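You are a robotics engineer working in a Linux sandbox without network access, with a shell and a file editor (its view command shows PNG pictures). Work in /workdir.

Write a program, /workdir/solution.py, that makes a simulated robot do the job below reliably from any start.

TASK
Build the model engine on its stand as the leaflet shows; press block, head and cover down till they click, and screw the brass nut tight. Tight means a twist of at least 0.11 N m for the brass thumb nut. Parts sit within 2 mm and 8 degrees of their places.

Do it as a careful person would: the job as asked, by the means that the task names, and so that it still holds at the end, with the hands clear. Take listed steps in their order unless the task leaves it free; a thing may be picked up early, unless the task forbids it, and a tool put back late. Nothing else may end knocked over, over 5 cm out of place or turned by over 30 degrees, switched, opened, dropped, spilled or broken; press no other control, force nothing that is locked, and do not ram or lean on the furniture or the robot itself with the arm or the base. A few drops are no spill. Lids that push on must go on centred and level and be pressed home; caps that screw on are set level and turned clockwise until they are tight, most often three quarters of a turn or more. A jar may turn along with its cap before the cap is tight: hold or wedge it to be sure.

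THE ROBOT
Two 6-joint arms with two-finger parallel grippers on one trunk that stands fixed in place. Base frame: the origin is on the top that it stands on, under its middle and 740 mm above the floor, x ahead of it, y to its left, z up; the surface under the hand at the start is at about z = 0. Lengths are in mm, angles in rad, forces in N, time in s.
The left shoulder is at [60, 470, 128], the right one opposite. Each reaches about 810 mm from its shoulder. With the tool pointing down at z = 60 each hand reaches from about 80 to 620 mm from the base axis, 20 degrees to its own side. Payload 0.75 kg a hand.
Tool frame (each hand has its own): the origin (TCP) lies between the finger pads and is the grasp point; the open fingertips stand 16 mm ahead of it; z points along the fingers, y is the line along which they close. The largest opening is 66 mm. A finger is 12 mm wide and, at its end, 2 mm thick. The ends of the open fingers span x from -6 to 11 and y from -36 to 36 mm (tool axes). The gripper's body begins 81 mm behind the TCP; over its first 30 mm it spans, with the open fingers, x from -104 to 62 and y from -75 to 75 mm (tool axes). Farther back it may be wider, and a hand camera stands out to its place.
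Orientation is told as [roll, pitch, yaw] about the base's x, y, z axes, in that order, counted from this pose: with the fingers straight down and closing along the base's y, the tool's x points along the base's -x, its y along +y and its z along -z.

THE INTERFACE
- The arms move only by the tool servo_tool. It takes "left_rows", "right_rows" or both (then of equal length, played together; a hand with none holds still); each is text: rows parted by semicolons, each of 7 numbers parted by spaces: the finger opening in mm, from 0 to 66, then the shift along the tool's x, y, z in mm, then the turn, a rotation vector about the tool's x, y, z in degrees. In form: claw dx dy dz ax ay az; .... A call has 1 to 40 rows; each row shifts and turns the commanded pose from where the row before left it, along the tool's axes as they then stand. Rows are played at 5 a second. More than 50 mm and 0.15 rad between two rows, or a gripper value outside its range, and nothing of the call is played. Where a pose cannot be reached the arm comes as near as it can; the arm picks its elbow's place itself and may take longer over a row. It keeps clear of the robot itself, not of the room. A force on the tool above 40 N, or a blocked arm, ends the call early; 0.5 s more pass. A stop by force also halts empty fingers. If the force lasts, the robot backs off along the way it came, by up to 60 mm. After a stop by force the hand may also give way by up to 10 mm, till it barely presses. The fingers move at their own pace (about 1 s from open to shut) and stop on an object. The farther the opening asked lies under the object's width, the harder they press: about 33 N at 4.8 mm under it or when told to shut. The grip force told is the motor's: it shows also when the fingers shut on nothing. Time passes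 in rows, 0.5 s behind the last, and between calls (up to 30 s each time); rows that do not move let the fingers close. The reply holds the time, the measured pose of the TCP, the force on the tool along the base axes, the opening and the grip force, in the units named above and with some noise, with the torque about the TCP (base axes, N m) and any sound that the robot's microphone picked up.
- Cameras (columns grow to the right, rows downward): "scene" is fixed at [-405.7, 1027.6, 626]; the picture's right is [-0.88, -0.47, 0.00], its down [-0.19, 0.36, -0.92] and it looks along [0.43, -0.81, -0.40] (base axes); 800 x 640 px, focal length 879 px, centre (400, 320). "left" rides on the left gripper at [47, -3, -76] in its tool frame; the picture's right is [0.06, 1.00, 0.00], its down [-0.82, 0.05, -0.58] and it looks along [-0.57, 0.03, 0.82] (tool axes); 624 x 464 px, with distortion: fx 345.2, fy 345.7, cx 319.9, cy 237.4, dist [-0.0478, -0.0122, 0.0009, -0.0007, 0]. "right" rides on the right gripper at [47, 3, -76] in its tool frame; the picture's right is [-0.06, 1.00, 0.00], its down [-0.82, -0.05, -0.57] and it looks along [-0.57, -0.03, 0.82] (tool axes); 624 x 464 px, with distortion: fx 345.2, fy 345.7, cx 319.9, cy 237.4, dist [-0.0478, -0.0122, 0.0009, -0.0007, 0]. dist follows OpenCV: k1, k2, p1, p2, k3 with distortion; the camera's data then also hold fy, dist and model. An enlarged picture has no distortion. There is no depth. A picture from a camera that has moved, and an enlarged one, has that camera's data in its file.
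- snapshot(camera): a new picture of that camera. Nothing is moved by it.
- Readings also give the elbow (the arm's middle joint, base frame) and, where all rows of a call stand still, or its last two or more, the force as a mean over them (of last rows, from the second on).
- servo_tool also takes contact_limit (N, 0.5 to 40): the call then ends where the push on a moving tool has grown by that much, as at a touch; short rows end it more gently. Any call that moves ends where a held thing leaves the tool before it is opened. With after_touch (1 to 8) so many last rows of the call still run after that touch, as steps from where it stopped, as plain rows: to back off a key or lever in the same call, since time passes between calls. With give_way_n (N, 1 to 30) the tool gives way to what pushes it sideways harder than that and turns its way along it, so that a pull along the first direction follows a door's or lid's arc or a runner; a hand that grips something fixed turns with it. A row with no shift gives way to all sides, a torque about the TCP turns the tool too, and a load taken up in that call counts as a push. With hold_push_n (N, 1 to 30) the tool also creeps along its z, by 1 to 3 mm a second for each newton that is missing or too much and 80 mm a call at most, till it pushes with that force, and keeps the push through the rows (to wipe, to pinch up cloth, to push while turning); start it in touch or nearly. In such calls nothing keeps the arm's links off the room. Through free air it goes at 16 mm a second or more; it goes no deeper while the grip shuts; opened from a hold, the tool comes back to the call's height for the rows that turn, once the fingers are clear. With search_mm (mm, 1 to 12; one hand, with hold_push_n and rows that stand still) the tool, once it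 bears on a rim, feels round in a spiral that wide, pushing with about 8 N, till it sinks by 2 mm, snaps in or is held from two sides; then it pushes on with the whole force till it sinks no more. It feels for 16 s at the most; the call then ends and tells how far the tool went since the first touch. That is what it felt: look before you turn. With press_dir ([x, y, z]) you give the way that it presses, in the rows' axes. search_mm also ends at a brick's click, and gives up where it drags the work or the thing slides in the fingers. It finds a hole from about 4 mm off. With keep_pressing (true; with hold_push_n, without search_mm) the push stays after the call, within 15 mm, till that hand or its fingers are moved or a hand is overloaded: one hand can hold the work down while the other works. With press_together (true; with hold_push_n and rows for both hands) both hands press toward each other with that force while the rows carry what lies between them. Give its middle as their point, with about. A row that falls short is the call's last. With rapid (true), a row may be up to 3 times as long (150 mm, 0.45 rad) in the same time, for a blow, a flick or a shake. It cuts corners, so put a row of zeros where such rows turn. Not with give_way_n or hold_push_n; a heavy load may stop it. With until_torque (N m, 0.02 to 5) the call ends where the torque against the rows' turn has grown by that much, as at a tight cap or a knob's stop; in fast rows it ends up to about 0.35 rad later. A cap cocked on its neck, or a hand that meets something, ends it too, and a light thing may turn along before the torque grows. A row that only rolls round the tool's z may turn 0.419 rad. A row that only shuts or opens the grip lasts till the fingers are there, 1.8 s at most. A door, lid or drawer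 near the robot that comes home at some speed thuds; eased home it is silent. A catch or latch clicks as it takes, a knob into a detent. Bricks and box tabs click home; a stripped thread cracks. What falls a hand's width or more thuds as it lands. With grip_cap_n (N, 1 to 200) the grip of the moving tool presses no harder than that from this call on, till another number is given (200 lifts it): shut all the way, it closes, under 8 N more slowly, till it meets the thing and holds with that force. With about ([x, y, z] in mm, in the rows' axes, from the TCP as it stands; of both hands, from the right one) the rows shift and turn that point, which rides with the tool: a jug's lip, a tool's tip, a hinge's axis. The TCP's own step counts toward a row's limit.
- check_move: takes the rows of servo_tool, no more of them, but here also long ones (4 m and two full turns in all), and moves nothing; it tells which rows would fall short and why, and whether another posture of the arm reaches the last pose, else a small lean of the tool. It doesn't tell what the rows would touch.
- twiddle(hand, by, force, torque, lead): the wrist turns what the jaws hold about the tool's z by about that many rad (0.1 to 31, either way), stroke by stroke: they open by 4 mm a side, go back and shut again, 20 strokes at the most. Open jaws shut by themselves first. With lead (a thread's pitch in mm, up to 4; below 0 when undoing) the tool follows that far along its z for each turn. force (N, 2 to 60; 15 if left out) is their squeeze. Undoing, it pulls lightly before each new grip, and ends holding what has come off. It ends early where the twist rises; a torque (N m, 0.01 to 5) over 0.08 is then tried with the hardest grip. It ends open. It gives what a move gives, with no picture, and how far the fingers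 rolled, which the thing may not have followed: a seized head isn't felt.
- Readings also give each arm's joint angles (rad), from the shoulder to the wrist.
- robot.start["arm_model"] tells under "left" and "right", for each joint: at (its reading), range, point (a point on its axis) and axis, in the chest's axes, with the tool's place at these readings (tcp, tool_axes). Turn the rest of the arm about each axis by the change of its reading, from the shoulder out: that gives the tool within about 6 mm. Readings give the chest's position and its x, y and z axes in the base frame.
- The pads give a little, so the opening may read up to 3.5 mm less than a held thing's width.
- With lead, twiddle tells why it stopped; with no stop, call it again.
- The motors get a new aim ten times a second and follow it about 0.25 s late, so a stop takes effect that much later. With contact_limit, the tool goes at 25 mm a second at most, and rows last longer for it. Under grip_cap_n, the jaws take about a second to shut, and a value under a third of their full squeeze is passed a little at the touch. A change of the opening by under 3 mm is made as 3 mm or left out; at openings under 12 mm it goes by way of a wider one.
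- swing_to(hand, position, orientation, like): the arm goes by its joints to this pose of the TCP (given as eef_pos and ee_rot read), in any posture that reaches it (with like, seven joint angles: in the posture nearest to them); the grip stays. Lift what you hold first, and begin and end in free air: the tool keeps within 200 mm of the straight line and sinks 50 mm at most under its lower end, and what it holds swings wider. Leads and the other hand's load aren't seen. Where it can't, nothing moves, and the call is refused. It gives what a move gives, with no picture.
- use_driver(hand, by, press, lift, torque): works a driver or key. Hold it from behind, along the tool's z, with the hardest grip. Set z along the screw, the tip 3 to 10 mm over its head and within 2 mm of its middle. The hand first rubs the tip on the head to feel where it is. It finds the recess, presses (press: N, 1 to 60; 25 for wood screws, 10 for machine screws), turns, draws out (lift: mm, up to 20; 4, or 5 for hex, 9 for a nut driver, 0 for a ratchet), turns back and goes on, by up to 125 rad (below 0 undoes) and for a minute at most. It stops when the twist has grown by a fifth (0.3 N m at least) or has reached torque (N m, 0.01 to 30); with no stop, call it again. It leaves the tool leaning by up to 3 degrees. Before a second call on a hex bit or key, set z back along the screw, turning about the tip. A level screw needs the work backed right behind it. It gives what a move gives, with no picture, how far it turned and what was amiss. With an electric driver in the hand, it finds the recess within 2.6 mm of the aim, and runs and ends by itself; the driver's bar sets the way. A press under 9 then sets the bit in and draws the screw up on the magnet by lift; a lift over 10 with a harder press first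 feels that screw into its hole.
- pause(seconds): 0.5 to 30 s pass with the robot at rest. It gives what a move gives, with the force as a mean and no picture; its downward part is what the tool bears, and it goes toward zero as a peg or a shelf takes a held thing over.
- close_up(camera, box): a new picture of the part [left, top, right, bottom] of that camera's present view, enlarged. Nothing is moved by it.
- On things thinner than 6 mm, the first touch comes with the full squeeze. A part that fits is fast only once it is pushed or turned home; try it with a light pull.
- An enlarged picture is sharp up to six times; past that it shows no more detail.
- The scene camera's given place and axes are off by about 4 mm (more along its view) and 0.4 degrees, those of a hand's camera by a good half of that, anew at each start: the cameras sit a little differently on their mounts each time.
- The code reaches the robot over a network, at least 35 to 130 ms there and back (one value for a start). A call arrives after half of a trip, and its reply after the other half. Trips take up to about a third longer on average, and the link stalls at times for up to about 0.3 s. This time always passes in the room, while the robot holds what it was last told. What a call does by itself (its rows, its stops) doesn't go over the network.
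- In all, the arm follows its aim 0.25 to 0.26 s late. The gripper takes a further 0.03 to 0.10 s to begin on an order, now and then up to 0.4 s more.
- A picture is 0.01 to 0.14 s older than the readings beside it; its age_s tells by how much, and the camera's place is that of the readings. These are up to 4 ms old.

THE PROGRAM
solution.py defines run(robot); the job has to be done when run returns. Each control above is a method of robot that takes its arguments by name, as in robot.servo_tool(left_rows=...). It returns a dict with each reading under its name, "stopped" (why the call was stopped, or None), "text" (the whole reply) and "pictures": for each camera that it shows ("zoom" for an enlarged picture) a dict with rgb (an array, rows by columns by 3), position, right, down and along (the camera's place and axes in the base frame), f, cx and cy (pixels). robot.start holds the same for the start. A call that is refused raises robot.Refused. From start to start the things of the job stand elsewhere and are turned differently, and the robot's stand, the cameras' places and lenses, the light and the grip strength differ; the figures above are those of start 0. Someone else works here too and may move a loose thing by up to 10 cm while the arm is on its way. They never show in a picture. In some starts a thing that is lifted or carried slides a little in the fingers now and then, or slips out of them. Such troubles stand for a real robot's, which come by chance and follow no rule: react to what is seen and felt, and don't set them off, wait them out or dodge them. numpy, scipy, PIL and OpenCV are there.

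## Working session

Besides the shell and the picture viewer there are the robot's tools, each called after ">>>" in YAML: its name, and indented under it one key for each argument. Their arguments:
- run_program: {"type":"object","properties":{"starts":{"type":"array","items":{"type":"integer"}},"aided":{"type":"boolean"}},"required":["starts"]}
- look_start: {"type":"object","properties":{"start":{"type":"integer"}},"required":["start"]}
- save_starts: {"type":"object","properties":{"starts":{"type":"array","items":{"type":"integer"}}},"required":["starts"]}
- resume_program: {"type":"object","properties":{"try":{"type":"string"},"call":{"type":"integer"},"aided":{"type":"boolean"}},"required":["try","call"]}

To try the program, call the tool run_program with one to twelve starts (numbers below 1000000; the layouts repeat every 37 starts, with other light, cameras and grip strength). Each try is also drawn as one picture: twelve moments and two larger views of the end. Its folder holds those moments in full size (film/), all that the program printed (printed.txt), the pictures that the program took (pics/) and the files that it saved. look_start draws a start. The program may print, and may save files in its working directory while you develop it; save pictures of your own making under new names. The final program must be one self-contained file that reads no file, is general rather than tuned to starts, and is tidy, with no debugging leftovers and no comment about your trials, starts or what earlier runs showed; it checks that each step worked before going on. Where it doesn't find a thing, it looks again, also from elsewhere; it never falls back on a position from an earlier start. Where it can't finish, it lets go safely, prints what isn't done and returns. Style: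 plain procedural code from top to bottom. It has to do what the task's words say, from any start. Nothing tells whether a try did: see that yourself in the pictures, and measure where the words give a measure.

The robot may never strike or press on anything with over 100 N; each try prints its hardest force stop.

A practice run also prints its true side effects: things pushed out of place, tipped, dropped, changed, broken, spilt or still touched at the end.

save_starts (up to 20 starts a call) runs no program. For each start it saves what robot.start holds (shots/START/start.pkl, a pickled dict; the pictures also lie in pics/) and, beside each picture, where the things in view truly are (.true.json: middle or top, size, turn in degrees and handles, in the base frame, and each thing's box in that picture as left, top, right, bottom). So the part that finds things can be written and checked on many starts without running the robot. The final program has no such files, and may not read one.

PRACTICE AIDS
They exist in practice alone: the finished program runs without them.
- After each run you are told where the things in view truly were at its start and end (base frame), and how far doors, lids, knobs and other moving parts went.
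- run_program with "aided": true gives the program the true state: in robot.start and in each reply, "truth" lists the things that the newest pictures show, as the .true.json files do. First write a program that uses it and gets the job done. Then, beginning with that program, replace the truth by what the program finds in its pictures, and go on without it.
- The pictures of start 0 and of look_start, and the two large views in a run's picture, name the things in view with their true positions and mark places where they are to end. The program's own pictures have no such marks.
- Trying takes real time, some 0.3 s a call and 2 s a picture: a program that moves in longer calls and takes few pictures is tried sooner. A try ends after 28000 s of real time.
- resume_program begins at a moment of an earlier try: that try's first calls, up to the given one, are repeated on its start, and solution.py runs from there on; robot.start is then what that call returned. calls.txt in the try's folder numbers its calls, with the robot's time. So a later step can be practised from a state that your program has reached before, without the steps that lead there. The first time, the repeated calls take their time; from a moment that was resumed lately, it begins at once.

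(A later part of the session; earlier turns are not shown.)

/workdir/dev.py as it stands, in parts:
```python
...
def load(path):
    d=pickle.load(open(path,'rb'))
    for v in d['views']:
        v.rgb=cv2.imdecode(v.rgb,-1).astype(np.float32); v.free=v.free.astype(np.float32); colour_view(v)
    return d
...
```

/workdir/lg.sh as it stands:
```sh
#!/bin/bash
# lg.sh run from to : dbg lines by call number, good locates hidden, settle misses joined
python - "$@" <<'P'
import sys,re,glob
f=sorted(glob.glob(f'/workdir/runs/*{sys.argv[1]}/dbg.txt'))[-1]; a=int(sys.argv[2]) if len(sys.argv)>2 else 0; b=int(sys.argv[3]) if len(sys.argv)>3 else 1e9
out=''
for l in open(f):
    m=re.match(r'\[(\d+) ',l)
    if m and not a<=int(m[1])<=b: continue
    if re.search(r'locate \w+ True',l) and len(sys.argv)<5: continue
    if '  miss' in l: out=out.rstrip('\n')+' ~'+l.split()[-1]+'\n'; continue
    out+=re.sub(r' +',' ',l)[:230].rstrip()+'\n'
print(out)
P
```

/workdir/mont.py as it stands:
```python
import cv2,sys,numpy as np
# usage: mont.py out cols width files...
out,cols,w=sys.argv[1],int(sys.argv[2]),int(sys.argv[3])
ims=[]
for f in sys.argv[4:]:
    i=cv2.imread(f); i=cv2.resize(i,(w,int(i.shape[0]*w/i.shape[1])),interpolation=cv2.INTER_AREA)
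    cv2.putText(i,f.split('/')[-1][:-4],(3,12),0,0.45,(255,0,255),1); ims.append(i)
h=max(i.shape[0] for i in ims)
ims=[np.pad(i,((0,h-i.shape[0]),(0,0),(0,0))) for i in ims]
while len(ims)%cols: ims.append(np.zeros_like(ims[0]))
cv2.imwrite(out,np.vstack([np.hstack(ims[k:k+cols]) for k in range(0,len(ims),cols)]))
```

```bash
cd /workdir; grep -n "PLAN piston" runs/043_start0/dbg.txt | head; ./lg.sh 043_start0 120 331 | head -150
```

```text
144:[193 307] PLAN piston 3.0 left 23 [-0.12  0.15 -0.98] True
196:[264 392] PLAN piston 1697.2 left 23 [ 0.05  0.   -1.  ] True
202:[270 409] PLAN piston 1290.0 left 23 [-0.03  0.01 -1.  ] True
207:[276 425] PLAN piston 1311.5 left 23 [ 0.02  0.01 -1.  ] True
213:[282 440] PLAN piston 986.9 left 23 [ 0.02  0.   -1.  ] True
219:[288 457] PLAN piston 1517.0 left 23 [ 0.02  0.01 -1.  ] True
224:[294 472] PLAN piston 963.2 left 23 [ 0.03  0.01 -1.  ] True
231:[300 488] PLAN piston 912.6 left 23 [ 0.02  0.   -1.  ] True
237:[306 504] PLAN piston 1094.7 left 23 [ 0.01  0.02 -1.  ] True
242:[312 519] PLAN piston 1803.1 left 23 [ 0.01 -0.02 -1.  ] True
[129 218] examine block [ 0.71 0.69 471.86 1. ] [-195.52 66.45 -0.13] [ 0.19 -0.09 0.36]
[129 218] PLAN block 2.1 left 54 [-0. -0. -1.] True
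[132 226] refit block 1 0.70 151 [-0.12 0. 0.45 11.2 -2.76 0.69] ~1.30 ~1.37 ~0.76
[136 231] take [-0.73 -0.27 0.15 -4.12 -3.62 -0.12]
[138 234] width 53.8 32.5
[139 236] put 0.5402704155369369
[145 244] refit block 2 0.67 318 [-0.01 0.08 0.06 -8.01 -3.67 0.17]
[150 246] refit block 2 0.67 320 [ 0.17 0.14 -0.36 2.18 -0.53 0.75] ~1.43 ~0.95 ~1.38 ~1.81 ~1.69 ~1.29 ~0.93 ~0.78 ~1.92 ~0.90
[161 258] down 7.0 [ 1.11 -0.19 9.03 -6.65 4.3 0.52] 3.3
[162 259] down 2.5 [ 0.89 0.49 3.46 -2.61 2.6 -0.33] 2.7
[163 261] down -2.0 [ 0.79 0.38 1.18 -0.66 2.71 -0.65] 6.5
[174 275] engine 0.44 294 [-0.39 -0.22 -4.29]
[174 275] engine 0.44 295 [-0.39 -0.22 -4.29]
[174 275] refit block 2 0.52 407 [-0.97 -0.01 0.41 -5.87 -7.32 3.29]
[174 275] inspect [-0.25 0.35 1.59] tilt 0.008
[174 275] touch left 1.5993042525460026 [-0. 0. -1.] ~0.91 ~0.24
[181 286] press 10 [ 3.15 -71.83 141.36] [-1.9, 6.6, 12.7]
[182 288] press 17 [ 3.14 -72.03 140.55] snap [1.1, -7.6, 25.3]
[187 295] === STEP piston
[189 303] locate left False 0.45 240 False [ 0.73 0.99 -0.65 0.11 4.06 -0.95] 2.6 6
[192 307] locate left False 0.53 169 False [ 1.74 -5.67 -3.69 16.09 2.25 -2.91] 11.7 6
[193 307] examine piston [ 0.61 0.45 90.64 1. ] [-224.47 -155.76 14.5 ] [-1.07 -0.19 0.35]
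[193 307] PLAN piston 3.0 left 23 [-0.12 0.15 -0.98] True
[196 312] refit piston 1 0.65 40 [ 0.81 1.5 0.66 3.54 -13.42 -1.27] ~1.01 ~1.24 ~0.67
[200 317] take [-0.29 -0.62 0.29 -1.12 -4.41 -6.21]
[202 319] width 21.8 33.6
[203 322] put 1.1442615689788205
[209 328] refit piston 2 0.53 74 [-0.11 -0.35 -0.96 9.38 18.19 -0.04]
[214 330] refit piston 2 0.54 63 [-0.14 0.18 -0.02 -2.33 0.12 0.06] ~3.65 ~1.45 ~0.52
[217 334] down 3.0 [ 0.43 0.2 5.65 -1.46 -9.62 -1.04] 1.0
[218 336] down -2.0 [ -0.06 0.56 4.19 2.31 -24.99 -2.33] 6.4
[223 337] refit piston 2 0.50 55 [ 0.02 -0.08 0.1 -6.52 1.74 -0.05] ~1.77 ~2.07 ~0.84 ~0.83 ~0.78 ~0.55
[229 344] down 3.0 [ 0.42 0.07 4.74 0.46 -0.89 0.3 ] 3.9
[230 346] down -2.0 [ 0.11 -0.06 -1.06 0.06 -4.07 1. ] 3.8
[240 359] engine 0.51 613 [-0.17 -0.04 3.58]
[240 359] refit piston 2 0.41 52 [-0.45 0.71 -9.56 -7.74 -2.83 43.53]
[240 359] inspect [-0.24 0.76 6.37] tilt 0.010
[240 359] touch left 1.5213426612330152 [ 0. -0. -1.] ~2.52 ~1.65 ~0.57
[248 373] press 5 [-43.54 -73.98 145.28] [2.4, -8.1, 3.8]
[258 385] stray? boot [ 129.72 -146.98 13.06] False
[258 385] engine 0.50 638 [-0.24 -0.05 2.85]
[258 385] refit piston 2 0.47 60 [ 0.19 -0.29 -0.03 11.45 -3.85 -0.72]
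[258 385] inspect [0.01 0.46 6.34] tilt 0.012
[258 385] SETBACK the piston is not home
[264 392] examine piston [ 0.56 0.45 56.62 1. ] [-41.41 -71.88 106.44] [ 0.82 -0.17 0.1 ]
[264 392] PLAN piston 1697.2 left 23 [ 0.05 0. -1. ] True
[264 392] SETBACK the fingers cannot get at the piston
[270 409] stray? boot [204.45 -74.07 12.83] False
[270 409] examine piston [ 0.61 0.49 62.96 1. ] [-43.16 -72.05 106.43] [-1.75 -0.17 -0.01]
[270 409] PLAN piston 1290.0 left 23 [-0.03 0.01 -1. ] True
[270 409] SETBACK the fingers cannot get at the piston
[276 425] examine piston [ 0.7 0.55 70.26 1. ] [-41.56 -71.77 106.32] [ 1.6 0.28 -0.1 ]
[276 425] PLAN piston 1311.5 left 23 [ 0.02 0.01 -1. ] True
[276 425] SETBACK the fingers cannot get at the piston
[282 440] stray? boot [204.45 -74.07 12.83] False
[282 440] examine piston [ 0.68 0.65 83.75 1. ] [-42.13 -72.17 106.61] [-0.56 -0.4 0.28]
[282 440] PLAN piston 986.9 left 23 [ 0.02 0. -1. ] True
[282 440] SETBACK the fingers cannot get at the piston
[288 457] stray? boot [ 129.72 -146.98 13.06] False
[288 457] examine piston [ 0.5 0.56 69.15 1. ] [-41.94 -72.15 106.12] [ 0.19 0.02 -0.49]
[288 457] PLAN piston 1517.0 left 23 [ 0.02 0.01 -1. ] True
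[288 457] SETBACK the fingers cannot get at the piston
[294 472] examine piston [ 0.49 0.52 66.44 1. ] [-41.6 -71.95 106.71] [0.34 0.2 0.59]
[294 472] PLAN piston 963.2 left 23 [ 0.03 0.01 -1. ] True
[294 472] SETBACK the fingers cannot get at the piston
[300 488] stray? boot [ 129.72 -146.98 13.06] False
[300 488] stray? boot [204.45 -74.07 12.83] False
[300 488] examine piston [ 0.32 0.65 82.1 1. ] [-42.09 -72.13 106.7 ] [-0.49 -0.17 -0.01]
[300 488] PLAN piston 912.6 left 23 [ 0.02 0. -1. ] True
[300 488] SETBACK the fingers cannot get at the piston
[306 504] stray? boot [204.45 -74.07 12.83] False
[306 504] examine piston [ 0.6 0.67 84.51 1. ] [-42.57 -71.77 106.4 ] [-0.48 0.36 -0.29]
[306 504] PLAN piston 1094.7 left 23 [ 0.01 0.02 -1. ] True
[306 504] SETBACK the fingers cannot get at the piston
[312 519] examine piston [ 0.34 0.46 57.61 1. ] [-42.16 -72.42 105.93] [ 0.41 -0.66 -0.48]
[312 519] PLAN piston 1803.1 left 23 [ 0.01 -0.02 -1. ] True
[312 519] SETBACK the fingers cannot get at the piston
[318 534] examine piston [ 0.31 0.55 70.34 1. ] [-42.12 -72.54 106.3 ] [ 0.04 -0.12 0.37]
[318 534] PLAN piston 1225.1 left 23 [ 0.02 -0.02 -1. ] True
[318 534] SETBACK the fingers cannot get at the piston
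[324 549] examine piston [ 0.19 0.48 60.73 1. ] [-42.9 -72.25 106.16] [-0.78 0.29 -0.13]
[324 549] PLAN piston 1686.0 left 23 [-0.02 -0. -1. ] True
[324 549] SETBACK the fingers cannot get at the piston
[330 566] examine piston [ 0.44 0.52 65.99 1. ] [-43.36 -72.06 106.46] [-0.46 0.19 0.3 ]
[330 566] PLAN piston 1194.0 left 23 [-0.03 0.01 -1. ] True
[330 566] SETBACK the fingers cannot get at the piston
[330 566] === STEP withdraw
[331 578] END cpu 205 mem 385
```

```bash
cd /workdir; cat src/70_plan.py; cat src/20_parts.py
```

```text
# ---------------------------------------------------------------------------------------------------------------------
# Choosing a grip that suits both where a part lies and where it is to go
# ---------------------------------------------------------------------------------------------------------------------

FLAT, ALONG = np.eye(4), turn(Y * np.pi / 2)


def grips(spot, width, leans, cost=0.0, headings=(0,)):
    """Tool poses with the pads at a spot of the part, leaning from its axis by any angle between the two (degrees).

    What is thin may also be taken with the very tips.
    """
    angles = np.radians(np.linspace(*leans, 1 + round((leans[1] - leans[0]) / 11)))
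    turns = [leaning(heading, lean) for heading in headings for lean in np.unique([angles, -angles])]
    return [Record(tool=pose(R, spot - R @ (PAD + Z * back)), width=width, cost=cost + back / 2)
            for R in turns for back in ((0, 2.5) if width < 20 else (0,))]


def box_grips(places, height):
    return [grip for x in places for grip in grips((x, 0, height), 54, (0, 44), abs(x) / 20, (0, np.pi))]


def shaft_grips(width, balance, places):
    return [grip for z in places for grip in grips((0, 0, z), width, (57, 123), abs(z - balance) / 10)]


GRIPS = dict(
    crank=shaft_grips(27, -12, (-34.5, -21.5, -6.5, 6.5, 21.5)),
    block=box_grips((-35, 0, 35), 52),
    piston=grips((0, 0, 17), 23, (0, 77)) + grips((0, 0, 11), 23, (90, 170)) + grips((0, 0, -17), 10, (90, 180), 2),
    head=box_grips((-33, 33), 14),
    cam=grips((0, 0, 0), 7, (90, 90), -2) + grips((0, 0, 28), 7, (90, 90), -2) + shaft_grips(10, 14, (-14, 14, 42)),
    cover=box_grips((-35, 0, 35), 17),
    boot=grips((0, 0, 6), 14, (0, 77)) + grips((0, 0, 3), 14, (90, 170)) + grips((0, 0, -9.5), 8, (90, 180), 3),
    cleaner=grips((0, 0, 1.5), 50, (0, 110)),
    nut=grips((0, 0, 2.5), 26, (0, 99)) + grips((0, 0, -0.5), 26, (110, 176)))

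# entry: how high over its seat a part first meets the engine. drop: how high over it the part is let go.
# feet: its points that have to find their places. rests: how it may be set down on the mat.
PINS = [(-61, -19, 0), (61, -19, 0)]
FITS = dict(
    crank=Record(entry=14, drop=0, feet=[(0, 0, -61), (0, 0, 61)], rests=[ALONG]),
    block=Record(entry=10, drop=0, feet=PINS, rests=[FLAT]),
    piston=Record(entry=23, drop=17, feet=[(0, 0, 1)], rests=[ALONG]),
    head=Record(entry=10, drop=0, feet=PINS, rests=[FLAT]),
    cam=Record(entry=12, drop=0, feet=[(0, 0, -55), (0, 0, 55)], rests=[ALONG]),
    cover=Record(entry=16, drop=0, feet=PINS, rests=[FLAT]),
    boot=Record(entry=11, drop=0, feet=[(0, 0, -12)], rests=[ALONG]),
    cleaner=Record(entry=28, drop=1, feet=[(0, 0, -7)], rests=[FLAT]),
    nut=Record(entry=15, drop=11, feet=[(0, 0, -6)], rests=[FLAT, ALONG]))


def spins(kind, T):
    """The poses that come to the same thing for this part. For a round one, the first has its y axis level."""
    if kind in BOXES:
        return T[None]
    level = pose(rot(Z * np.arctan2(T[1, 2], T[0, 2])) @ rot(Y * angle(T[:3, 2], Z)), T[:3, 3])
    return level @ turn(np.arange(32)[:, None] * np.pi / 16 * Z)


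def strain(arm, tools, width, things):
    """How hard it is to work at each tool pose and to get away from it: for the joints, and for want of room."""
    poses = tools.reshape(-1, 4, 4)
    costs = np.full(len(poses), np.inf)
    index = np.flatnonzero(poses[:, 2, 2] < -0.25)
    if len(index):
        T = poses[index]
        q = posture(arm, np.stack([T, T @ shift(0, 0, -15), T @ shift(0, 0, -40), shift(0, 0, 50) @ T]))
        slack = np.where(np.ptp(q, axis=0).max(-1) < 0.7, leeway(arm, q).min(0), -1)
        able = slack > 0
        if able.any():
            room = np.array([hand_gaps(arm, stage[able], min(width, 66), things) for stage in q]).min((0, 1))
            costs[index[able]] = (0.1 / (slack[able] + 0.03) + 2 * (1 + T[able, 2, 2])
                                  + 2 * np.exp(-room / 6) + 8 * np.exp(np.minimum(-room, 50)))
    return costs.reshape(tools.shape[:-2])


def efforts(arms, kind, T, spare, things):
    """For each arm and grip: the least strain of holding the part at this pose, and the tool's pose for it."""
    widths = np.array([grip.width for grip in GRIPS[kind]])
    tools = spins(kind, T) @ np.array([[grip.tool] for grip in GRIPS[kind]])
    costs = np.zeros((len(arms), *tools.shape[:2]))
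    for (table, arm), width in itertools.product(zip(costs, arms), set(widths)):
        table[widths == width] = strain(arm, tools[widths == width], width + 2 * spare, things)
    return costs.min(2), tools[np.arange(len(tools)), costs.argmin(2)]


def clear_places(thing, things, rests, count):
    """Poses, turned every which way, in which the part could be set down on a free patch of the mat nearby."""
    form, places = SHAPES[thing.kind], []
    standing = [one for one in others(things, thing) if one.kind != "room"]
    for k in range(count):
        T = turn(Z * 2.4 * k) @ rests[k % len(rests)]
        skin = apply(T, form.skin[:, :3])
        spots = DICE.uniform(-MAT + 15 - skin.min(0)[:2], MAT - 15 - skin.max(0)[:2], (400, 2))
        poses = pose(p=np.c_[spots, np.full(400, -skin[:, 2].min())]) @ T
        room = part_gaps(thing.kind, poses, standing, 120).min(0)
        best = np.argmax(room - norm(spots - DICE.normal(thing.T[:2, 3], 15 * k), axis=1) / 25)
        if room[best] > 3:
            places.append(poses[best])
    return places


def plan(arms, thing, goal, rests=()):
    """The best way to take the part to the goal, or else to one of the rests, from where it can be taken on."""
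    kind, things, spares = thing.kind, others(arms[0].things, thing), (6, 3.5)
    takes, tools = zip(*[efforts(arms, kind, thing.T, spare, things) for spare in spares])
    takes = np.array(takes) + [grip.cost for grip in GRIPS[kind]] + 8 / np.reshape(spares, (2, 1, 1))
    puts = [np.inf + takes[0] if goal is None else efforts(arms, kind, shift(0, 0, FITS[kind].drop) @ goal, 2, things)[0]]
    for rest in rests:
        between = efforts(arms, kind, rest, 6, things)[0]
        puts.append(between + 4 + min((between + puts[0]).min(), 25))
    costs = np.array(puts)[:, None] + takes
    option, spare, side, k = np.unravel_index(costs.argmin(), costs.shape)
    width = GRIPS[kind][k].width
    return Record(cost=costs.min(), arm=arms[side], take=tools[spare][side, k], width=width,
                  opening=width + 2 * spares[spare], rest=[None, *rests][option])


# ---------------------------------------------------------------------------------------------------------------------
# The kit. The world's frame is the mat's: origin in the middle of its top, x to the robot's right, y away from it.
# Round parts have their axis along their own z.
# ---------------------------------------------------------------------------------------------------------------------

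MAT = np.array([318.0, 148.0])
TABLE = -10.0
BORES = (-42, -14, 14, 42)
SIDES = (-1, 1)
CORNERS = list(itertools.product(SIDES, SIDES))
RACKS = dict(piston=[(x, -108, 27) for x in (-285, -237, -189, -141)], boot=[(x, -118, 13) for x in (135, 177, 219, 261)])
SUMP = shift(0, -72, 58)


def dowels(z):
    return sum((lathe([(2.5, z), (2.5, z + 5), (0.7, z + 9)], STEEL, at=shift(s * 61, -19, 0)) for s in SIDES), [])


def mat_shape():
    pitch = MAT / (16, 7.5)
    grid = [line((x, -118, 0), (x, 138, 0), LIGHT_LINE, 9.9) for x in np.arange(-15, 16) * pitch[0]]
    grid += [line((-298 if y > -118 else -100, y, 0), (298, y, 0), LIGHT_LINE, 9.9) for y in np.arange(-6.5, 7) * pitch[1]]
    racks = [box((-303, -122, 0), (-123, -94, 27), WOOD), box((119.5, -131, 0), (277, -105, 13), WOOD)]
    racks += [ring(radius, shift(*p)) for kind, radius in (("piston", 6.4), ("boot", 4.5)) for p in RACKS[kind]]
    cradles = [(x, -35, 5.5, 13, 19, 29) for x in (-279, -157)]
    cradles += [(x, y, 3.5, 10, 11, 19) for x in (150, 260) for y in (-62, -12)]
    for x, y, gap, wide, bed, top in cradles:
        racks += [slab((x - 4, y - gap, 0), (x + 4, y + gap, bed), WOOD)]
        racks += [slab((x - 4, y + s * gap, 0), (x + 4, y + s * wide, top), WOOD) for s in SIDES]
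    return shape(frame((*-MAT, 0), (*MAT, 0), 5), *grid, *racks)


def plinth_shape():
    return shape(slab((-95, -48, -58), (95, 78, -41.3)), frame((-95, -48, -41.3), (95, 78, -41.3)))


def sump_shape():
    ends = [box((s * 56, t * 6.7, -18), (s * 66, t * 27, 0)) for s, t in CORNERS]
    walls = [box((-56, s * 21, -18), (56, s * 27, 0)) for s in SIDES]
    return shape(slab((-66, -28, -41), (66, 28, -18)), rod(3.5, -41, 74, at=shift(0, 58, 0)), *ends, *walls, dowels(0))


def crank_shape():
    webs = [rod(13.6, x + s * 7.5 - 2.25, x + s * 7.5 + 2.25, DARK) for x in BORES for s in SIDES]
    return shape(rod(22.7, -76, -68, DARK), lathe([(12.9, 67.3), (10.9, 72), (12.9, 76)], DARK, rims=(0, 2)),
                 rod(5, -68, -52, STEEL, rims=()), rod(5, 52, 67.3, STEEL, rims=()), *webs)


def cam_shape():
    lobes = [rod(4.85, -2, 2, DARK, at=turn(Z * np.pi * quarter / 2) @ shift(1.2, 0, z + s * 3.5))
             for z, quarter in zip(BORES, (0, 3, 1, 2)) for s in SIDES]
    collars = [rod(6.05, s * 49.5 - 1.5, s * 49.5 + 1.5, STEEL) for s in SIDES]
    return shape(rod(3.55, -58.8, 68, STEEL), rod(10.9, 68, 76, BRASS), *lobes, *collars)


def block_shape():
    bores = [ring(12.4, shift(x, 0, 66)) for x in BORES]
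    plugs = [rod(5.7, 27, 27.8, BRASS, at=shift(x, 0, 42) @ turn(X * np.pi / 2), rims=(1,)) for x in BORES]
    _, *outside = box((-66, -27, 0), (66, 27, 66), BLUE)
    inside = [slab((-66, a, 0), (66, b, top))[0] for a, b, top in ((-27, -12.4, 66), (-27, 27, 64.5), (12.4, 27, 66))]
    return shape(outside, inside, frame((-56, -21, 0), (56, 21, 0)), *bores, *plugs, dowels(66))


def head_shape():
    tappets = [rod(3.1, 24, 26, BRASS, at=shift(x + s * 5, t * 14, 0), rims=(1,)) for x in BORES for s, t in CORNERS]
    forks = [slab((s * 52, t * 14 + u * 3.4, 24), (s * 58, t * 14 + u * 9, 39), STEEL) for s, t in CORNERS for u in SIDES]
    stud = shift(0, 58, 0)
    return shape(box((-66, -27, 0), (66, 27, 24), STEEL), slab((-21, 27, 6), (21, 44, 20), STEEL),
                 slab((-13, 45, 8), (13, 71, 28), BRASS), rod(14, 28, 30, STEEL, GREY, stud, rims=(1,)),
                 rod(2.4, 30, 57, STEEL, at=stud, rims=()), *tappets, *forks)


def cover_shape():
    holes = [ring(4.3, shift(x, 0, 28)) for x in BORES]
    stripes = [line((-60, s * y + t * 0.6, 28.6), (60, s * y + t * 0.6, 28.6), step=12)
               for s, t in CORNERS for y in (13, 17, 21)]
    notches = [frame((66, s * 9.5, 0), (66, s * 18.5, 18), 2) for s in SIDES]
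    return shape(box((-66, -27, 0), (66, 27, 28), RED), *holes, *stripes, *notches)


def piston_shape():
    return shape(lathe([(10, 1), (11.6, 3), (11.6, 22.2), (10.9, 23)], STEEL, rims=(0, 3)),
                 lathe([(2, -23), (5.4, -20), (5.4, -17.5), (3.3, -14.5), (3.3, 1)], STEEL, rims=(0, 1)),
                 *[ring(11.6, shift(0, 0, z), DARK_LINE) for z in (15, 17.5, 20)])


def boot_shape():
    return shape(lathe([(7, -2.4), (7, 10.9), (5.5, 13)], YELLOW),
                 lathe([(2.2, -12.8), (4, -10.3), (4, -2.4)], GREY, rims=(0, 2)))


def cleaner_shape():
    return shape(rod(25, -7, -5, STEEL, GREY), rod(24, -5, 5, ORANGE, rims=()), rod(25, 5, 7, STEEL, GREY),
                 *[ring(3, shift(0, 0, s * 7)) for s in SIDES])


def nut_shape():
    return shape(lathe([(12.4, -2.5), (13, -1.8), (13, 5.7), (12.4, 6.5)], BRASS, rims=(1, 3)),
                 rod(6, -6.5, -2.5, BRASS, rims=(0,)), *[ring(2.8, shift(0, 0, s * 6.5)) for s in SIDES])


def room_shape():
    """The table, the board under the mat, and the space behind the leaflet that the arms stay out of."""
    return shape(slab((-900, -600, -60), (900, 600, TABLE)), slab((*-MAT - 2, TABLE), (*MAT + 2, 0)),
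                 slab((-900, 380, TABLE), (900, 600, 900)), slab((-900, 170, 520), (900, 600, 900)))


def robot_shape():
    """The arms' feet and the camera mast, in the robot's base frame."""
    feet = [lathe([(112, 0), (112, 22), (66, 22), (66, 85), (50, 85), (50, 160)], DARK, at=shift(60, s * 470, 0), rims=())
            for s in SIDES]
    heels = [slab((-140, s * 415, 0), (0, s * 525, 60)) for s in SIDES]
    return shape(*feet, *heels, lathe([(52, 0), (52, 70), (38, 70), (38, 120)], rims=()),
                 rod(25, 0, 700, at=shift(0, 0, 100) @ turn(-0.3 * Y), rims=()))


def leaflet_shape():
    """The sheet, leaning back on its wedge."""
    corners = [(-210, 0, 4.5), (210, 0, 4.5), (210, 140, 266), (-210, 140, 266)]
    wedge = [slab((-210, 0.53 * z, z), (210, 193, z + 12)) for z in range(0, 264, 12)]
    return shape(*wedge, *[line(corners[k - 1], corners[k], step=8) for k in range(4)])


def finger_corners(width, back):
    """The corners of one finger's cross-section, so far back from its tip."""
    return np.array([(2.5 + s * (4.4 + 0.3 * back), width / 2 + y, 15.3 - back)
                     for s in SIDES for y in (0.085 * back - 0.4, min(2.2 + 0.4 * back, 27))])


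def finger_shape():
    return shape(*[slab(finger_corners(0, back)[0], finger_corners(0, back)[3] + 5 * Z) for back in range(5, 90, 5)])


def palm_shape():
    return shape(slab((-28, -75, -104), (35, 75, -73)), slab((-108, -28, -130), (62, 28, -77)), rod(42, -240, -100))


SHAPES = dict(room=room_shape(), robot=robot_shape(), leaflet=leaflet_shape(), mat=mat_shape(), plinth=plinth_shape(),
              sump=sump_shape(), crank=crank_shape(), block=block_shape(), piston=piston_shape(), head=head_shape(), cam=cam_shape(),
              cover=cover_shape(), boot=boot_shape(), cleaner=cleaner_shape(), nut=nut_shape(), finger=finger_shape(),
              palm=palm_shape(), forearm=shape(rod(45, 0, 300)))
```

```bash
cd /workdir; for r in runs/043_* runs/036_* runs/020_* ; do echo == $r; grep -E "STEP|inspect|press|SETBACK" $r/dbg.txt | awk '/STEP piston/{p=1} /STEP head|STEP withdraw/{p=0} p' | grep -v "cannot get" | head -14 | cut -c1-120; done; cat src/x_log.py 2>/dev/null | head -60; ls
```

```text
== runs/043_start0
[187 295] === STEP piston
[240 359] inspect [-0.24  0.76  6.37] tilt 0.010
[248 373] press 5 [-43.54 -73.98 145.28]   [2.4, -8.1, 3.8]
[258 385] inspect [0.01 0.46 6.34] tilt 0.012
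[258 385] SETBACK the piston is not home
== runs/043_start11
[151 250] === STEP piston
[179 302] SETBACK the piston has moved
[185 316] SETBACK the piston is not where it was
[262 425] inspect [ 0.27 -0.23  6.11] tilt 0.023
[272 444] press 5 [-39.77 -71.58 145.26]   [7.3, 13.1, 9.6]
[282 458] inspect [-0.09 -0.29  6.31] tilt 0.034
[282 458] SETBACK the piston is not home
== runs/043_start16
[145 234] === STEP piston
[202 308] inspect [ 0.37  0.24 -0.05] tilt 0.009
[202 308] === STEP piston
[259 380] inspect [ 0.82 -0.56  0.13] tilt 0.045
[259 380] === STEP piston
[307 446] inspect [0.64 1.24 4.99] tilt 0.050
[315 460] press 5 [ 11.82 -69.42 145.36]   [1.6, 4.6, 6.1]
[326 473] inspect [-0.13  0.42  5.88] tilt 0.043
[326 473] SETBACK the piston is not home
[362 554] SETBACK the piston is not where it was
== runs/043_start23
[158 247] === STEP piston
[202 311] inspect [ 0.44 -0.26  5.66] tilt 0.033
[209 323] press 5 [-40.95 -74.08 143.9 ]   [1.4, -5.8, 11.8]
[219 337] inspect [-0.75 -0.55  4.39] tilt 0.002
[219 337] SETBACK the piston is not home
[255 416] SETBACK the piston is not where it was
== runs/043_start5
[149 232] === STEP piston
[192 290] inspect [-0.04 -0.03  0.47] tilt 0.017
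[192 290] === STEP piston
[248 359] inspect [ 0.69  0.04 -0.15] tilt 0.020
[248 359] === STEP piston
[296 422] inspect [ 0.71 -0.08  5.97] tilt 0.013
[304 438] press 5 [ 15.   -69.47 144.71]   [2.6, 13.6, 6.2]
[315 452] inspect [0.86 0.18 5.66] tilt 0.029
[315 452] SETBACK the piston is not home
== runs/043_start6
[145 234] === STEP piston
[187 294] inspect [-0.    0.04 -0.26] tilt 0.016
[187 294] === STEP piston
[229 358] inspect [-0.04  0.59 -0.1 ] tilt 0.013
[229 358] === STEP piston
[277 420] inspect [ 0.58  0.41 -0.36] tilt 0.010
[277 420] === STEP piston
[365 545] inspect [ 0.51  0.27 -0.62] tilt 0.013
== runs/043_start7
[169 254] === STEP piston
[213 314] inspect [-0.35  0.07  0.23] tilt 0.007
[213 314] === STEP piston
[268 385] inspect [0.67 0.03 5.97] tilt 0.018
[275 400] press 5 [-14.45 -73.9  144.73]   [4.4, -9.3, 3.8]
[287 415] inspect [0.75 0.2  5.87] tilt 0.018
[287 415] SETBACK the piston is not home
== runs/036_start10
== runs/020_start10
[158 249] === STEP piston
[205 314] inspect [ 0.38 -0.43 -0.09] tilt 0.025
[205 314] === STEP piston
[254 380] inspect [ 0.28  0.26 -0.23] tilt 0.017
[254 380] === STEP piston
[298 440] inspect [ 0.34 -0.08 -0.17] tilt 0.012
[298 440] === STEP piston
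[342 499] inspect [ 0.21 -0.26  0.21] tilt 0.039
== runs/020_start4
[184 288] === STEP piston
[227 348] inspect [-0.07  0.33 -0.51] tilt 0.013
[227 348] === STEP piston
[318 484] inspect [ 0.21  0.34 -0.12] tilt 0.013
[318 484] === STEP piston
[397 596] inspect [ 0.08 -0.47  0.07] tilt 0.018
[397 596] === STEP piston
[488 718] inspect [ 0.52 -0.1   2.84] tilt 0.003
[497 734] press 5 [ 0.16  0.52 -0.12 -0.69 -1.75 -3.27]   [0.9, -1.6, 15.4]
[508 752] inspect [0.38 0.31 1.08] tilt 0.022
an1.py
an2.py
an3.py
an4.py
an5.py
an6.py
an7.py
b.sh
bt.py
build.sh
cache
ct.py
ct2.py
ct3.py
dev.py
dims.py
e1.py
ev.py
ev.sh
exp1.py
exp2.py
exp3.py
exp4.py
fingers.py
jl.py
lg.sh
loc007.pkl
mk.sh
mkcache.py
mkthings.py
mock.py
models.tpl
mont.py
nt.py
old
orth.py
pics
plot.py
rp.py
runs
shots
solution.py
src
start0
sub.py
survey.py
survey2.py
sv.py
t1.py
t2.py
t3.py
t4.py
tri.py
v
views009.pkl
x_exp.py
x_log.py
x_nut.py
x_probe.py
x_survey.py
x_try.py
```

```bash
cd /workdir; cat x_log.py x_try.py; ls runs/043_start0 | head -30; cat nt.py
```

```text
import pickle, time
np.set_printoptions(precision=2,suppress=True,linewidth=200,legacy='1.25')
MR=np.repeat([1,1000],3); LOG=Record(n=0,t=0,file=None,robot=None)
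def dbg(*a):
    if LOG.file is None: LOG.file=open('dbg.txt','w')
    print('[%d %.0f]'%(LOG.n,LOG.t),*a,file=LOG.file,flush=True)
class Logged:
    def __init__(s,robot): s.r=robot; s.start=robot.start; s.Refused=robot.Refused; s.f=open('log.pkl','wb'); s.truth=[]; s.note('start',{},robot.start); LOG.robot=s
    def note(s,name,k,r):
        r=dict(r); LOG.t=r.get('t',LOG.t); s.truth=r.get('truth',s.truth)
        if r.get('pictures'): r['pictures']={c:{**p,'rgb':cv2.imencode('.png',p['rgb'],[cv2.IMWRITE_PNG_COMPRESSION,1])[1]} for c,p in r['pictures'].items()}
        pickle.dump((name,k,r),s.f); s.f.flush()
    def __getattr__(s,name):
        def f(**k):
            r=getattr(s.r,name)(**k); LOG.n+=1; s.note(name,k,r); return r
        return f
def show(tag,views,thing):
    for k,v in enumerate(views):
        im=np.clip(v.rgb,0,255).astype(np.uint8)[:,:,::-1].copy()
        m=marks_in(v,[thing])
        for a in project(v,m[:,:3]): cv2.circle(im,tuple((a*16).astype(int).tolist()),20,(255,0,255),-1,cv2.LINE_AA,4)
        cv2.putText(im,'%d %s %s'%(LOG.n,tag,thing.kind),(3,24),0,.9,(0,255,255),2)
        cv2.imwrite('s%04d_%d_%s_%s.jpg'%(LOG.n,k,tag,thing.kind),im)
import zlib
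def pack_view(v): return Record(**{**vars(v),'rgb':cv2.imencode('.jpg',np.clip(v.rgb,0,255).astype(np.uint8),[cv2.IMWRITE_JPEG_QUALITY,97,cv2.IMWRITE_JPEG_SAMPLING_FACTOR,cv2.IMWRITE_JPEG_SAMPLING_FACTOR_444])[1]})
def dump_case(tag,**k):
    k['views']=[pack_view(v) for v in k['views']]; k['truth']=LOG.robot.truth
    open('c%04d_%s.pkl'%(LOG.n,tag),'wb').write(zlib.compress(pickle.dumps(k),1))
import os
_run,_persist,_set_up=run,persist,set_up
def save_state(arms):
    pickle.dump(([Record(**{k:v for k,v in vars(a).items() if k not in('robot','other','things')}) for a in arms],arms[0].things),open('state%d.pkl'%LOG.n,'wb'))
def persist(tries,work,arms,*d):
    if d and any(t.kind==d[0] and np.allclose(t.seat,d[1]) for t in engine(arms[0].things)): return True
    kind=d[0] if d else work.__name__
    if kind=='get_bearings' and LOG.n>10: return True
    for a in arms: a.eye.rgb=a.eye.rgb.astype(np.uint8)
    dbg('=== STEP',kind); save_state(arms)
    if kind==UNTIL: return False
    return _persist(min(tries,TRIES),work,arms,*d)
TRIES=99
def EXP(*a): pass
_find,_refit,_take_stock,_track_engine=find,refit,take_stock,track_engine
def find(kind,views,things,seeds):
    if len(views)<4: dump_case('find_'+kind,kind=kind,views=views,things=things,seeds=seeds)
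    return _find(kind,views,things,seeds)
def refit(thing,guesses,pivot,doubt,views,things):
    import inspect as I
    dump_case(I.stack()[1].function+'_'+thing.kind,thing=thing,guesses=guesses,pivot=pivot,doubt=doubt,views=views,things=things)
    return _refit(thing,guesses,pivot,doubt,views,things)
def take_stock(things,views,low,high):
    dump_case('stock',things=things,views=views,low=low,high=high); return _take_stock(things,views,low,high)
def track_engine(things,views):
    dump_case('engine',things=things,views=views); return _track_engine(things,views)
def set_up(robot):
    if not robot.start['t']: return _set_up(robot)
    A,things=pickle.load(open(RESUME,'rb')); LOG.n=int(RESUME.split('state')[1][:-4])
    for a,o in zip(A,A[::-1]): a.robot,a.other,a.things,a.berth=robot,o,things,getattr(a,"berth",0)
    return A
def run(robot):
    robot.start.setdefault('t',1)
    try: _run(Logged(robot))
    except Exception:
        import traceback; dbg('CRASH',traceback.format_exc()); print('CRASH')
    import resource; dbg('END cpu %.0f mem %d'%(time.process_time(),resource.getrusage(0).ru_maxrss/1024))
UNTIL=RESUME=None
c0033_engine.pkl
c0033_stock.pkl
c0039_find_crank.pkl
c0042_reach_for_crank.pkl
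c0056_check_hold_crank.pkl
c0061_check_hold_crank.pkl
c0083_engine.pkl
c0083_inspect_crank.pkl
c0089_find_block.pkl
c0092_reach_for_block.pkl
c0108_check_hold_block.pkl
c0113_check_hold_block.pkl
c0129_find_block.pkl
c0132_reach_for_block.pkl
c0145_check_hold_block.pkl
c0150_check_hold_block.pkl
c0174_engine.pkl
c0174_inspect_block.pkl
c0193_find_piston.pkl
c0196_reach_for_piston.pkl
c0209_check_hold_piston.pkl
c0214_check_hold_piston.pkl
c0223_check_hold_piston.pkl
c0240_engine.pkl
c0240_inspect_piston.pkl
c0258_engine.pkl
c0258_inspect_piston.pkl
c0264_find_piston.pkl
c0270_find_piston.pkl
c0276_find_piston.pkl
import sys
exec(open('/workdir/dev.py').read())
run,a,b=sys.argv[1],int(sys.argv[2]),int(sys.argv[3]); n0=int(sys.argv[4]) if len(sys.argv)>4 else 927
for n,(name,k,r) in enumerate(read_log('runs/'+run),n0):
    if a<=n<=b and name=='servo_tool':
        h='left' if 'left_rows' in k else 'right'; rows=k[h+'_rows'].split(';')
        T={t['name']:t for t in r.get('truth',[])}
        f=lambda nm:[(*t['centre'],t['yaw'],t['size'][2]) for t in T.values() if nm in t['name']]
        print(n,'%.1f'%r['t'],h[0],len(rows),rows[0].split()[0][:4],{x:y for x,y in k.items() if 'rows' not in x},r[h+'_width'],r[h+'_grip_force'],r[h+'_ft_force'],r[h+'_torque'],r.get('heard') or '',(r['stopped'] or '')[28:42],f('nut'),f('cleaner'))
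```

```bash
cd /workdir; cat > pt.py <<'E'
import sys,pickle
run=sys.argv[1]; names=sys.argv[2].split(','); a=int(sys.argv[3]) if len(sys.argv)>3 else 0; b=int(sys.argv[4]) if len(sys.argv)>4 else 1e9; n0=int(sys.argv[5]) if len(sys.argv)>5 else 0
f=open(f'/workdir/runs/{run}/log.pkl','rb'); last={}; n=n0-1
while True:
    try: name,k,r=pickle.load(f)
    except Exception: break
    n+=1
    for t in r.get('truth',[]):
        if any(x in t['name'] for x in names):
            v=(tuple(round(x,1) for x in t['centre']),tuple(t['size']),t['yaw'])
            o=last.get(t['name'])
            if a<=n<=b and (o is None or max(abs(p-q) for p,q in zip(o[0],v[0]))>0.4 or abs(o[2]-v[2])>5):
                print(n,name,t['name'],*v,{x:y for x,y in t.items() if x not in('name','centre','size','yaw','box','boxes')} if o is None else '',r.get('heard') or ''); last[t['name']]=v
E
python pt.py 043_start0 piston,crank,block 180 260 | cut -c1-250| head -60; for s in 5 6 7 11 16 23; do echo $s; python pt.py 043_start$s crank 140 141 | cut -c1-200; done
```

```text
180 servo_tool crankshaft (149.0, 5.0, 68.0) (152.0, 44.0, 44.0) -90.0 {'tilt': 6, 'foot_top_z': [44.0, 92.0]} 
180 servo_tool piston (67.0, 291.0, 14.0) (23.0, 23.0, 46.0) 101.0 {'tilt': 95, 'foot_top_z': [-4.0, 32.0]} 
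180 servo_tool piston (112.0, 242.0, 36.0) (23.0, 23.0, 46.0) -90.0  
180 servo_tool piston (64.0, 228.0, 23.0) (23.0, 23.0, 46.0) -28.0  
180 servo_tool piston (77.0, 156.0, 22.0) (23.0, 23.0, 46.0) -12.0  
180 servo_tool cylinder block (148.0, 5.0, 107.0) (132.0, 54.0, 75.0) -90.0 {'tilt': 0, 'foot_top_z': [69.0, 144.0]} 
181 servo_tool piston (67.0, 291.0, 14.0) (23.0, 23.0, 46.0) 101.0  
181 servo_tool piston (112.0, 242.0, 36.0) (23.0, 23.0, 46.0) -90.0  
181 servo_tool piston (64.0, 228.0, 23.0) (23.0, 23.0, 46.0) -28.0  
181 servo_tool piston (77.0, 156.0, 22.0) (23.0, 23.0, 46.0) -12.0  
182 servo_tool piston (67.0, 291.0, 14.0) (23.0, 23.0, 46.0) 101.0  snap
182 servo_tool piston (112.0, 242.0, 36.0) (23.0, 23.0, 46.0) -90.0  snap
182 servo_tool piston (64.0, 228.0, 23.0) (23.0, 23.0, 46.0) -28.0  snap
182 servo_tool piston (77.0, 156.0, 22.0) (23.0, 23.0, 46.0) -12.0  snap
182 servo_tool cylinder block (148.0, 5.0, 106.0) (132.0, 54.0, 75.0) -90.0  snap
183 servo_tool piston (67.0, 291.0, 14.0) (23.0, 23.0, 46.0) 101.0  
183 servo_tool piston (112.0, 242.0, 36.0) (23.0, 23.0, 46.0) -90.0  
183 servo_tool piston (64.0, 228.0, 23.0) (23.0, 23.0, 46.0) -28.0  
183 servo_tool piston (77.0, 156.0, 22.0) (23.0, 23.0, 46.0) -12.0  
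184 servo_tool piston (67.0, 291.0, 14.0) (23.0, 23.0, 46.0) 101.0  
184 servo_tool piston (112.0, 242.0, 36.0) (23.0, 23.0, 46.0) -90.0  
184 servo_tool piston (64.0, 228.0, 23.0) (23.0, 23.0, 46.0) -28.0  
184 servo_tool piston (77.0, 156.0, 22.0) (23.0, 23.0, 46.0) -12.0  
185 servo_tool piston (67.0, 291.0, 14.0) (23.0, 23.0, 46.0) 101.0  
185 servo_tool piston (112.0, 242.0, 36.0) (23.0, 23.0, 46.0) -90.0  
185 servo_tool piston (64.0, 228.0, 23.0) (23.0, 23.0, 46.0) -28.0  
185 servo_tool piston (77.0, 156.0, 22.0) (23.0, 23.0, 46.0) -12.0  
186 servo_tool piston (67.0, 291.0, 14.0) (23.0, 23.0, 46.0) 101.0  
186 servo_tool piston (112.0, 242.0, 36.0) (23.0, 23.0, 46.0) -90.0  
186 servo_tool piston (64.0, 228.0, 23.0) (23.0, 23.0, 46.0) -28.0  
186 servo_tool piston (77.0, 156.0, 22.0) (23.0, 23.0, 46.0) -12.0  
187 servo_tool piston (67.0, 291.0, 14.0) (23.0, 23.0, 46.0) 101.0  
187 servo_tool piston (112.0, 242.0, 36.0) (23.0, 23.0, 46.0) -90.0  
187 servo_tool piston (64.0, 228.0, 23.0) (23.0, 23.0, 46.0) -28.0  
187 servo_tool piston (77.0, 156.0, 22.0) (23.0, 23.0, 46.0) -12.0  
188 servo_tool piston (67.0, 291.0, 14.0) (23.0, 23.0, 46.0) 101.0  
188 servo_tool piston (112.0, 242.0, 36.0) (23.0, 23.0, 46.0) -90.0  
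188 servo_tool piston (64.0, 228.0, 23.0) (23.0, 23.0, 46.0) -28.0  
188 servo_tool piston (77.0, 156.0, 22.0) (23.0, 23.0, 46.0) -12.0  
189 snapshot piston (67.0, 291.0, 14.0) (23.0, 23.0, 46.0) 101.0  
189 snapshot piston (112.0, 242.0, 36.0) (23.0, 23.0, 46.0) -90.0  
189 snapshot piston (64.0, 228.0, 23.0) (23.0, 23.0, 46.0) -28.0  
189 snapshot piston (77.0, 156.0, 22.0) (23.0, 23.0, 46.0) -12.0  
190 close_up piston (67.0, 291.0, 14.0) (23.0, 23.0, 46.0) 101.0  
190 close_up piston (112.0, 242.0, 36.0) (23.0, 23.0, 46.0) -90.0  
190 close_up piston (64.0, 228.0, 23.0) (23.0, 23.0, 46.0) -28.0  
190 close_up piston (77.0, 156.0, 22.0) (23.0, 23.0, 46.0) -12.0  
191 servo_tool piston (67.0, 291.0, 14.0) (23.0, 23.0, 46.0) 101.0  
191 servo_tool piston (112.0, 242.0, 36.0) (23.0, 23.0, 46.0) -90.0  
191 servo_tool piston (64.0, 228.0, 23.0) (23.0, 23.0, 46.0) -28.0  
191 servo_tool piston (77.0, 156.0, 22.0) (23.0, 23.0, 46.0) -12.0  
192 snapshot piston (67.0, 291.0, 14.0) (23.0, 23.0, 46.0) 101.0  
192 snapshot piston (112.0, 242.0, 36.0) (23.0, 23.0, 46.0) -90.0  
192 snapshot piston (64.0, 228.0, 23.0) (23.0, 23.0, 46.0) -28.0  
192 snapshot piston (77.0, 156.0, 22.0) (23.0, 23.0, 46.0) -12.0  
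193 close_up piston (67.0, 291.0, 14.0) (23.0, 23.0, 46.0) 101.0  
193 close_up piston (112.0, 242.0, 36.0) (23.0, 23.0, 46.0) -90.0  
193 close_up piston (64.0, 228.0, 23.0) (23.0, 23.0, 46.0) -28.0  
193 close_up piston (77.0, 156.0, 22.0) (23.0, 23.0, 46.0) -12.0  
194 servo_tool piston (67.0, 291.0, 14.0) (23.0, 23.0, 46.0) 101.0  
5
140 servo_tool crankshaft (198.0, 5.0, 68.0) (152.0, 44.0, 44.0) -90.0 {'tilt': 0, 'foot_top_z': [46.0, 90.0]} 
6
140 servo_tool crankshaft (249.0, 4.0, 68.0) (152.0, 44.0, 44.0) -90.0 {'tilt': 1, 'foot_top_z': [45.0, 91.0]} snap
141 servo_tool crankshaft (248.0, 4.0, 68.0) (152.0, 44.0, 44.0) -90.0  
7
140 snapshot crankshaft (248.0, 5.0, 68.0) (152.0, 44.0, 44.0) -90.0 {'tilt': 0, 'foot_top_z': [46.0, 90.0]} 
11
140 servo_tool crankshaft (298.0, -45.0, 68.0) (152.0, 44.0, 44.0) -90.0 {'tilt': 30, 'foot_top_z': [38.0, 98.0]} 
16
140 servo_tool crankshaft (248.0, -45.0, 68.0) (152.0, 44.0, 44.0) -90.0 {'tilt': 0, 'foot_top_z': [46.0, 90.0]} snap
23
140 close_up crankshaft (248.0, 5.0, 68.0) (152.0, 44.0, 44.0) -90.0 {'tilt': 0, 'foot_top_z': [46.0, 90.0]} 
```

```bash
cd /workdir; ls runs/043_start0/*.jpg | sed -n 1,60p | xargs -n1 basename | tr '\n' ' '; python mont.py v/a.png 3 600 runs/043_start0/s0083_* runs/043_start0/s0174* runs/043_start0/s0240*
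```

```text
s0039_0_ex_crank.jpg s0039_1_ex_crank.jpg s0042_0_fit_crank.jpg s0056_0_fit_crank.jpg s0056_1_fit_crank.jpg s0061_0_fit_crank.jpg s0061_1_fit_crank.jpg s0083_0_fit_crank.jpg s0083_1_fit_crank.jpg s0089_0_ex_block.jpg s0089_1_ex_block.jpg s0092_0_fit_block.jpg s0108_0_fit_block.jpg s0108_1_fit_block.jpg s0113_0_fit_block.jpg s0113_1_fit_block.jpg s0129_0_ex_block.jpg s0129_1_ex_block.jpg s0132_0_fit_block.jpg s0145_0_fit_block.jpg s0145_1_fit_block.jpg s0150_0_fit_block.jpg s0150_1_fit_block.jpg s0174_0_fit_block.jpg s0174_1_fit_block.jpg s0193_0_ex_piston.jpg s0193_1_ex_piston.jpg s0196_0_fit_piston.jpg s0209_0_fit_piston.jpg s0209_1_fit_piston.jpg s0214_0_fit_piston.jpg s0214_1_fit_piston.jpg s0223_0_fit_piston.jpg s0223_1_fit_piston.jpg s0240_0_fit_piston.jpg s0240_1_fit_piston.jpg s0258_0_fit_piston.jpg s0258_1_fit_piston.jpg s0264_0_ex_piston.jpg s0264_1_ex_piston.jpg s0270_0_ex_piston.jpg s0270_1_ex_piston.jpg s0276_0_ex_piston.jpg s0276_1_ex_piston.jpg s0282_0_ex_piston.jpg s0282_1_ex_piston.jpg s0288_0_ex_piston.jpg s0288_1_ex_piston.jpg s0294_0_ex_piston.jpg s0294_1_ex_piston.jpg s0300_0_ex_piston.jpg s0300_1_ex_piston.jpg s0306_0_ex_piston.jpg s0306_1_ex_piston.jpg s0312_0_ex_piston.jpg s0312_1_ex_piston.jpg s0318_0_ex_piston.jpg s0318_1_ex_piston.jpg s0324_0_ex_piston.jpg s0324_1_ex_piston.jpg 
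```

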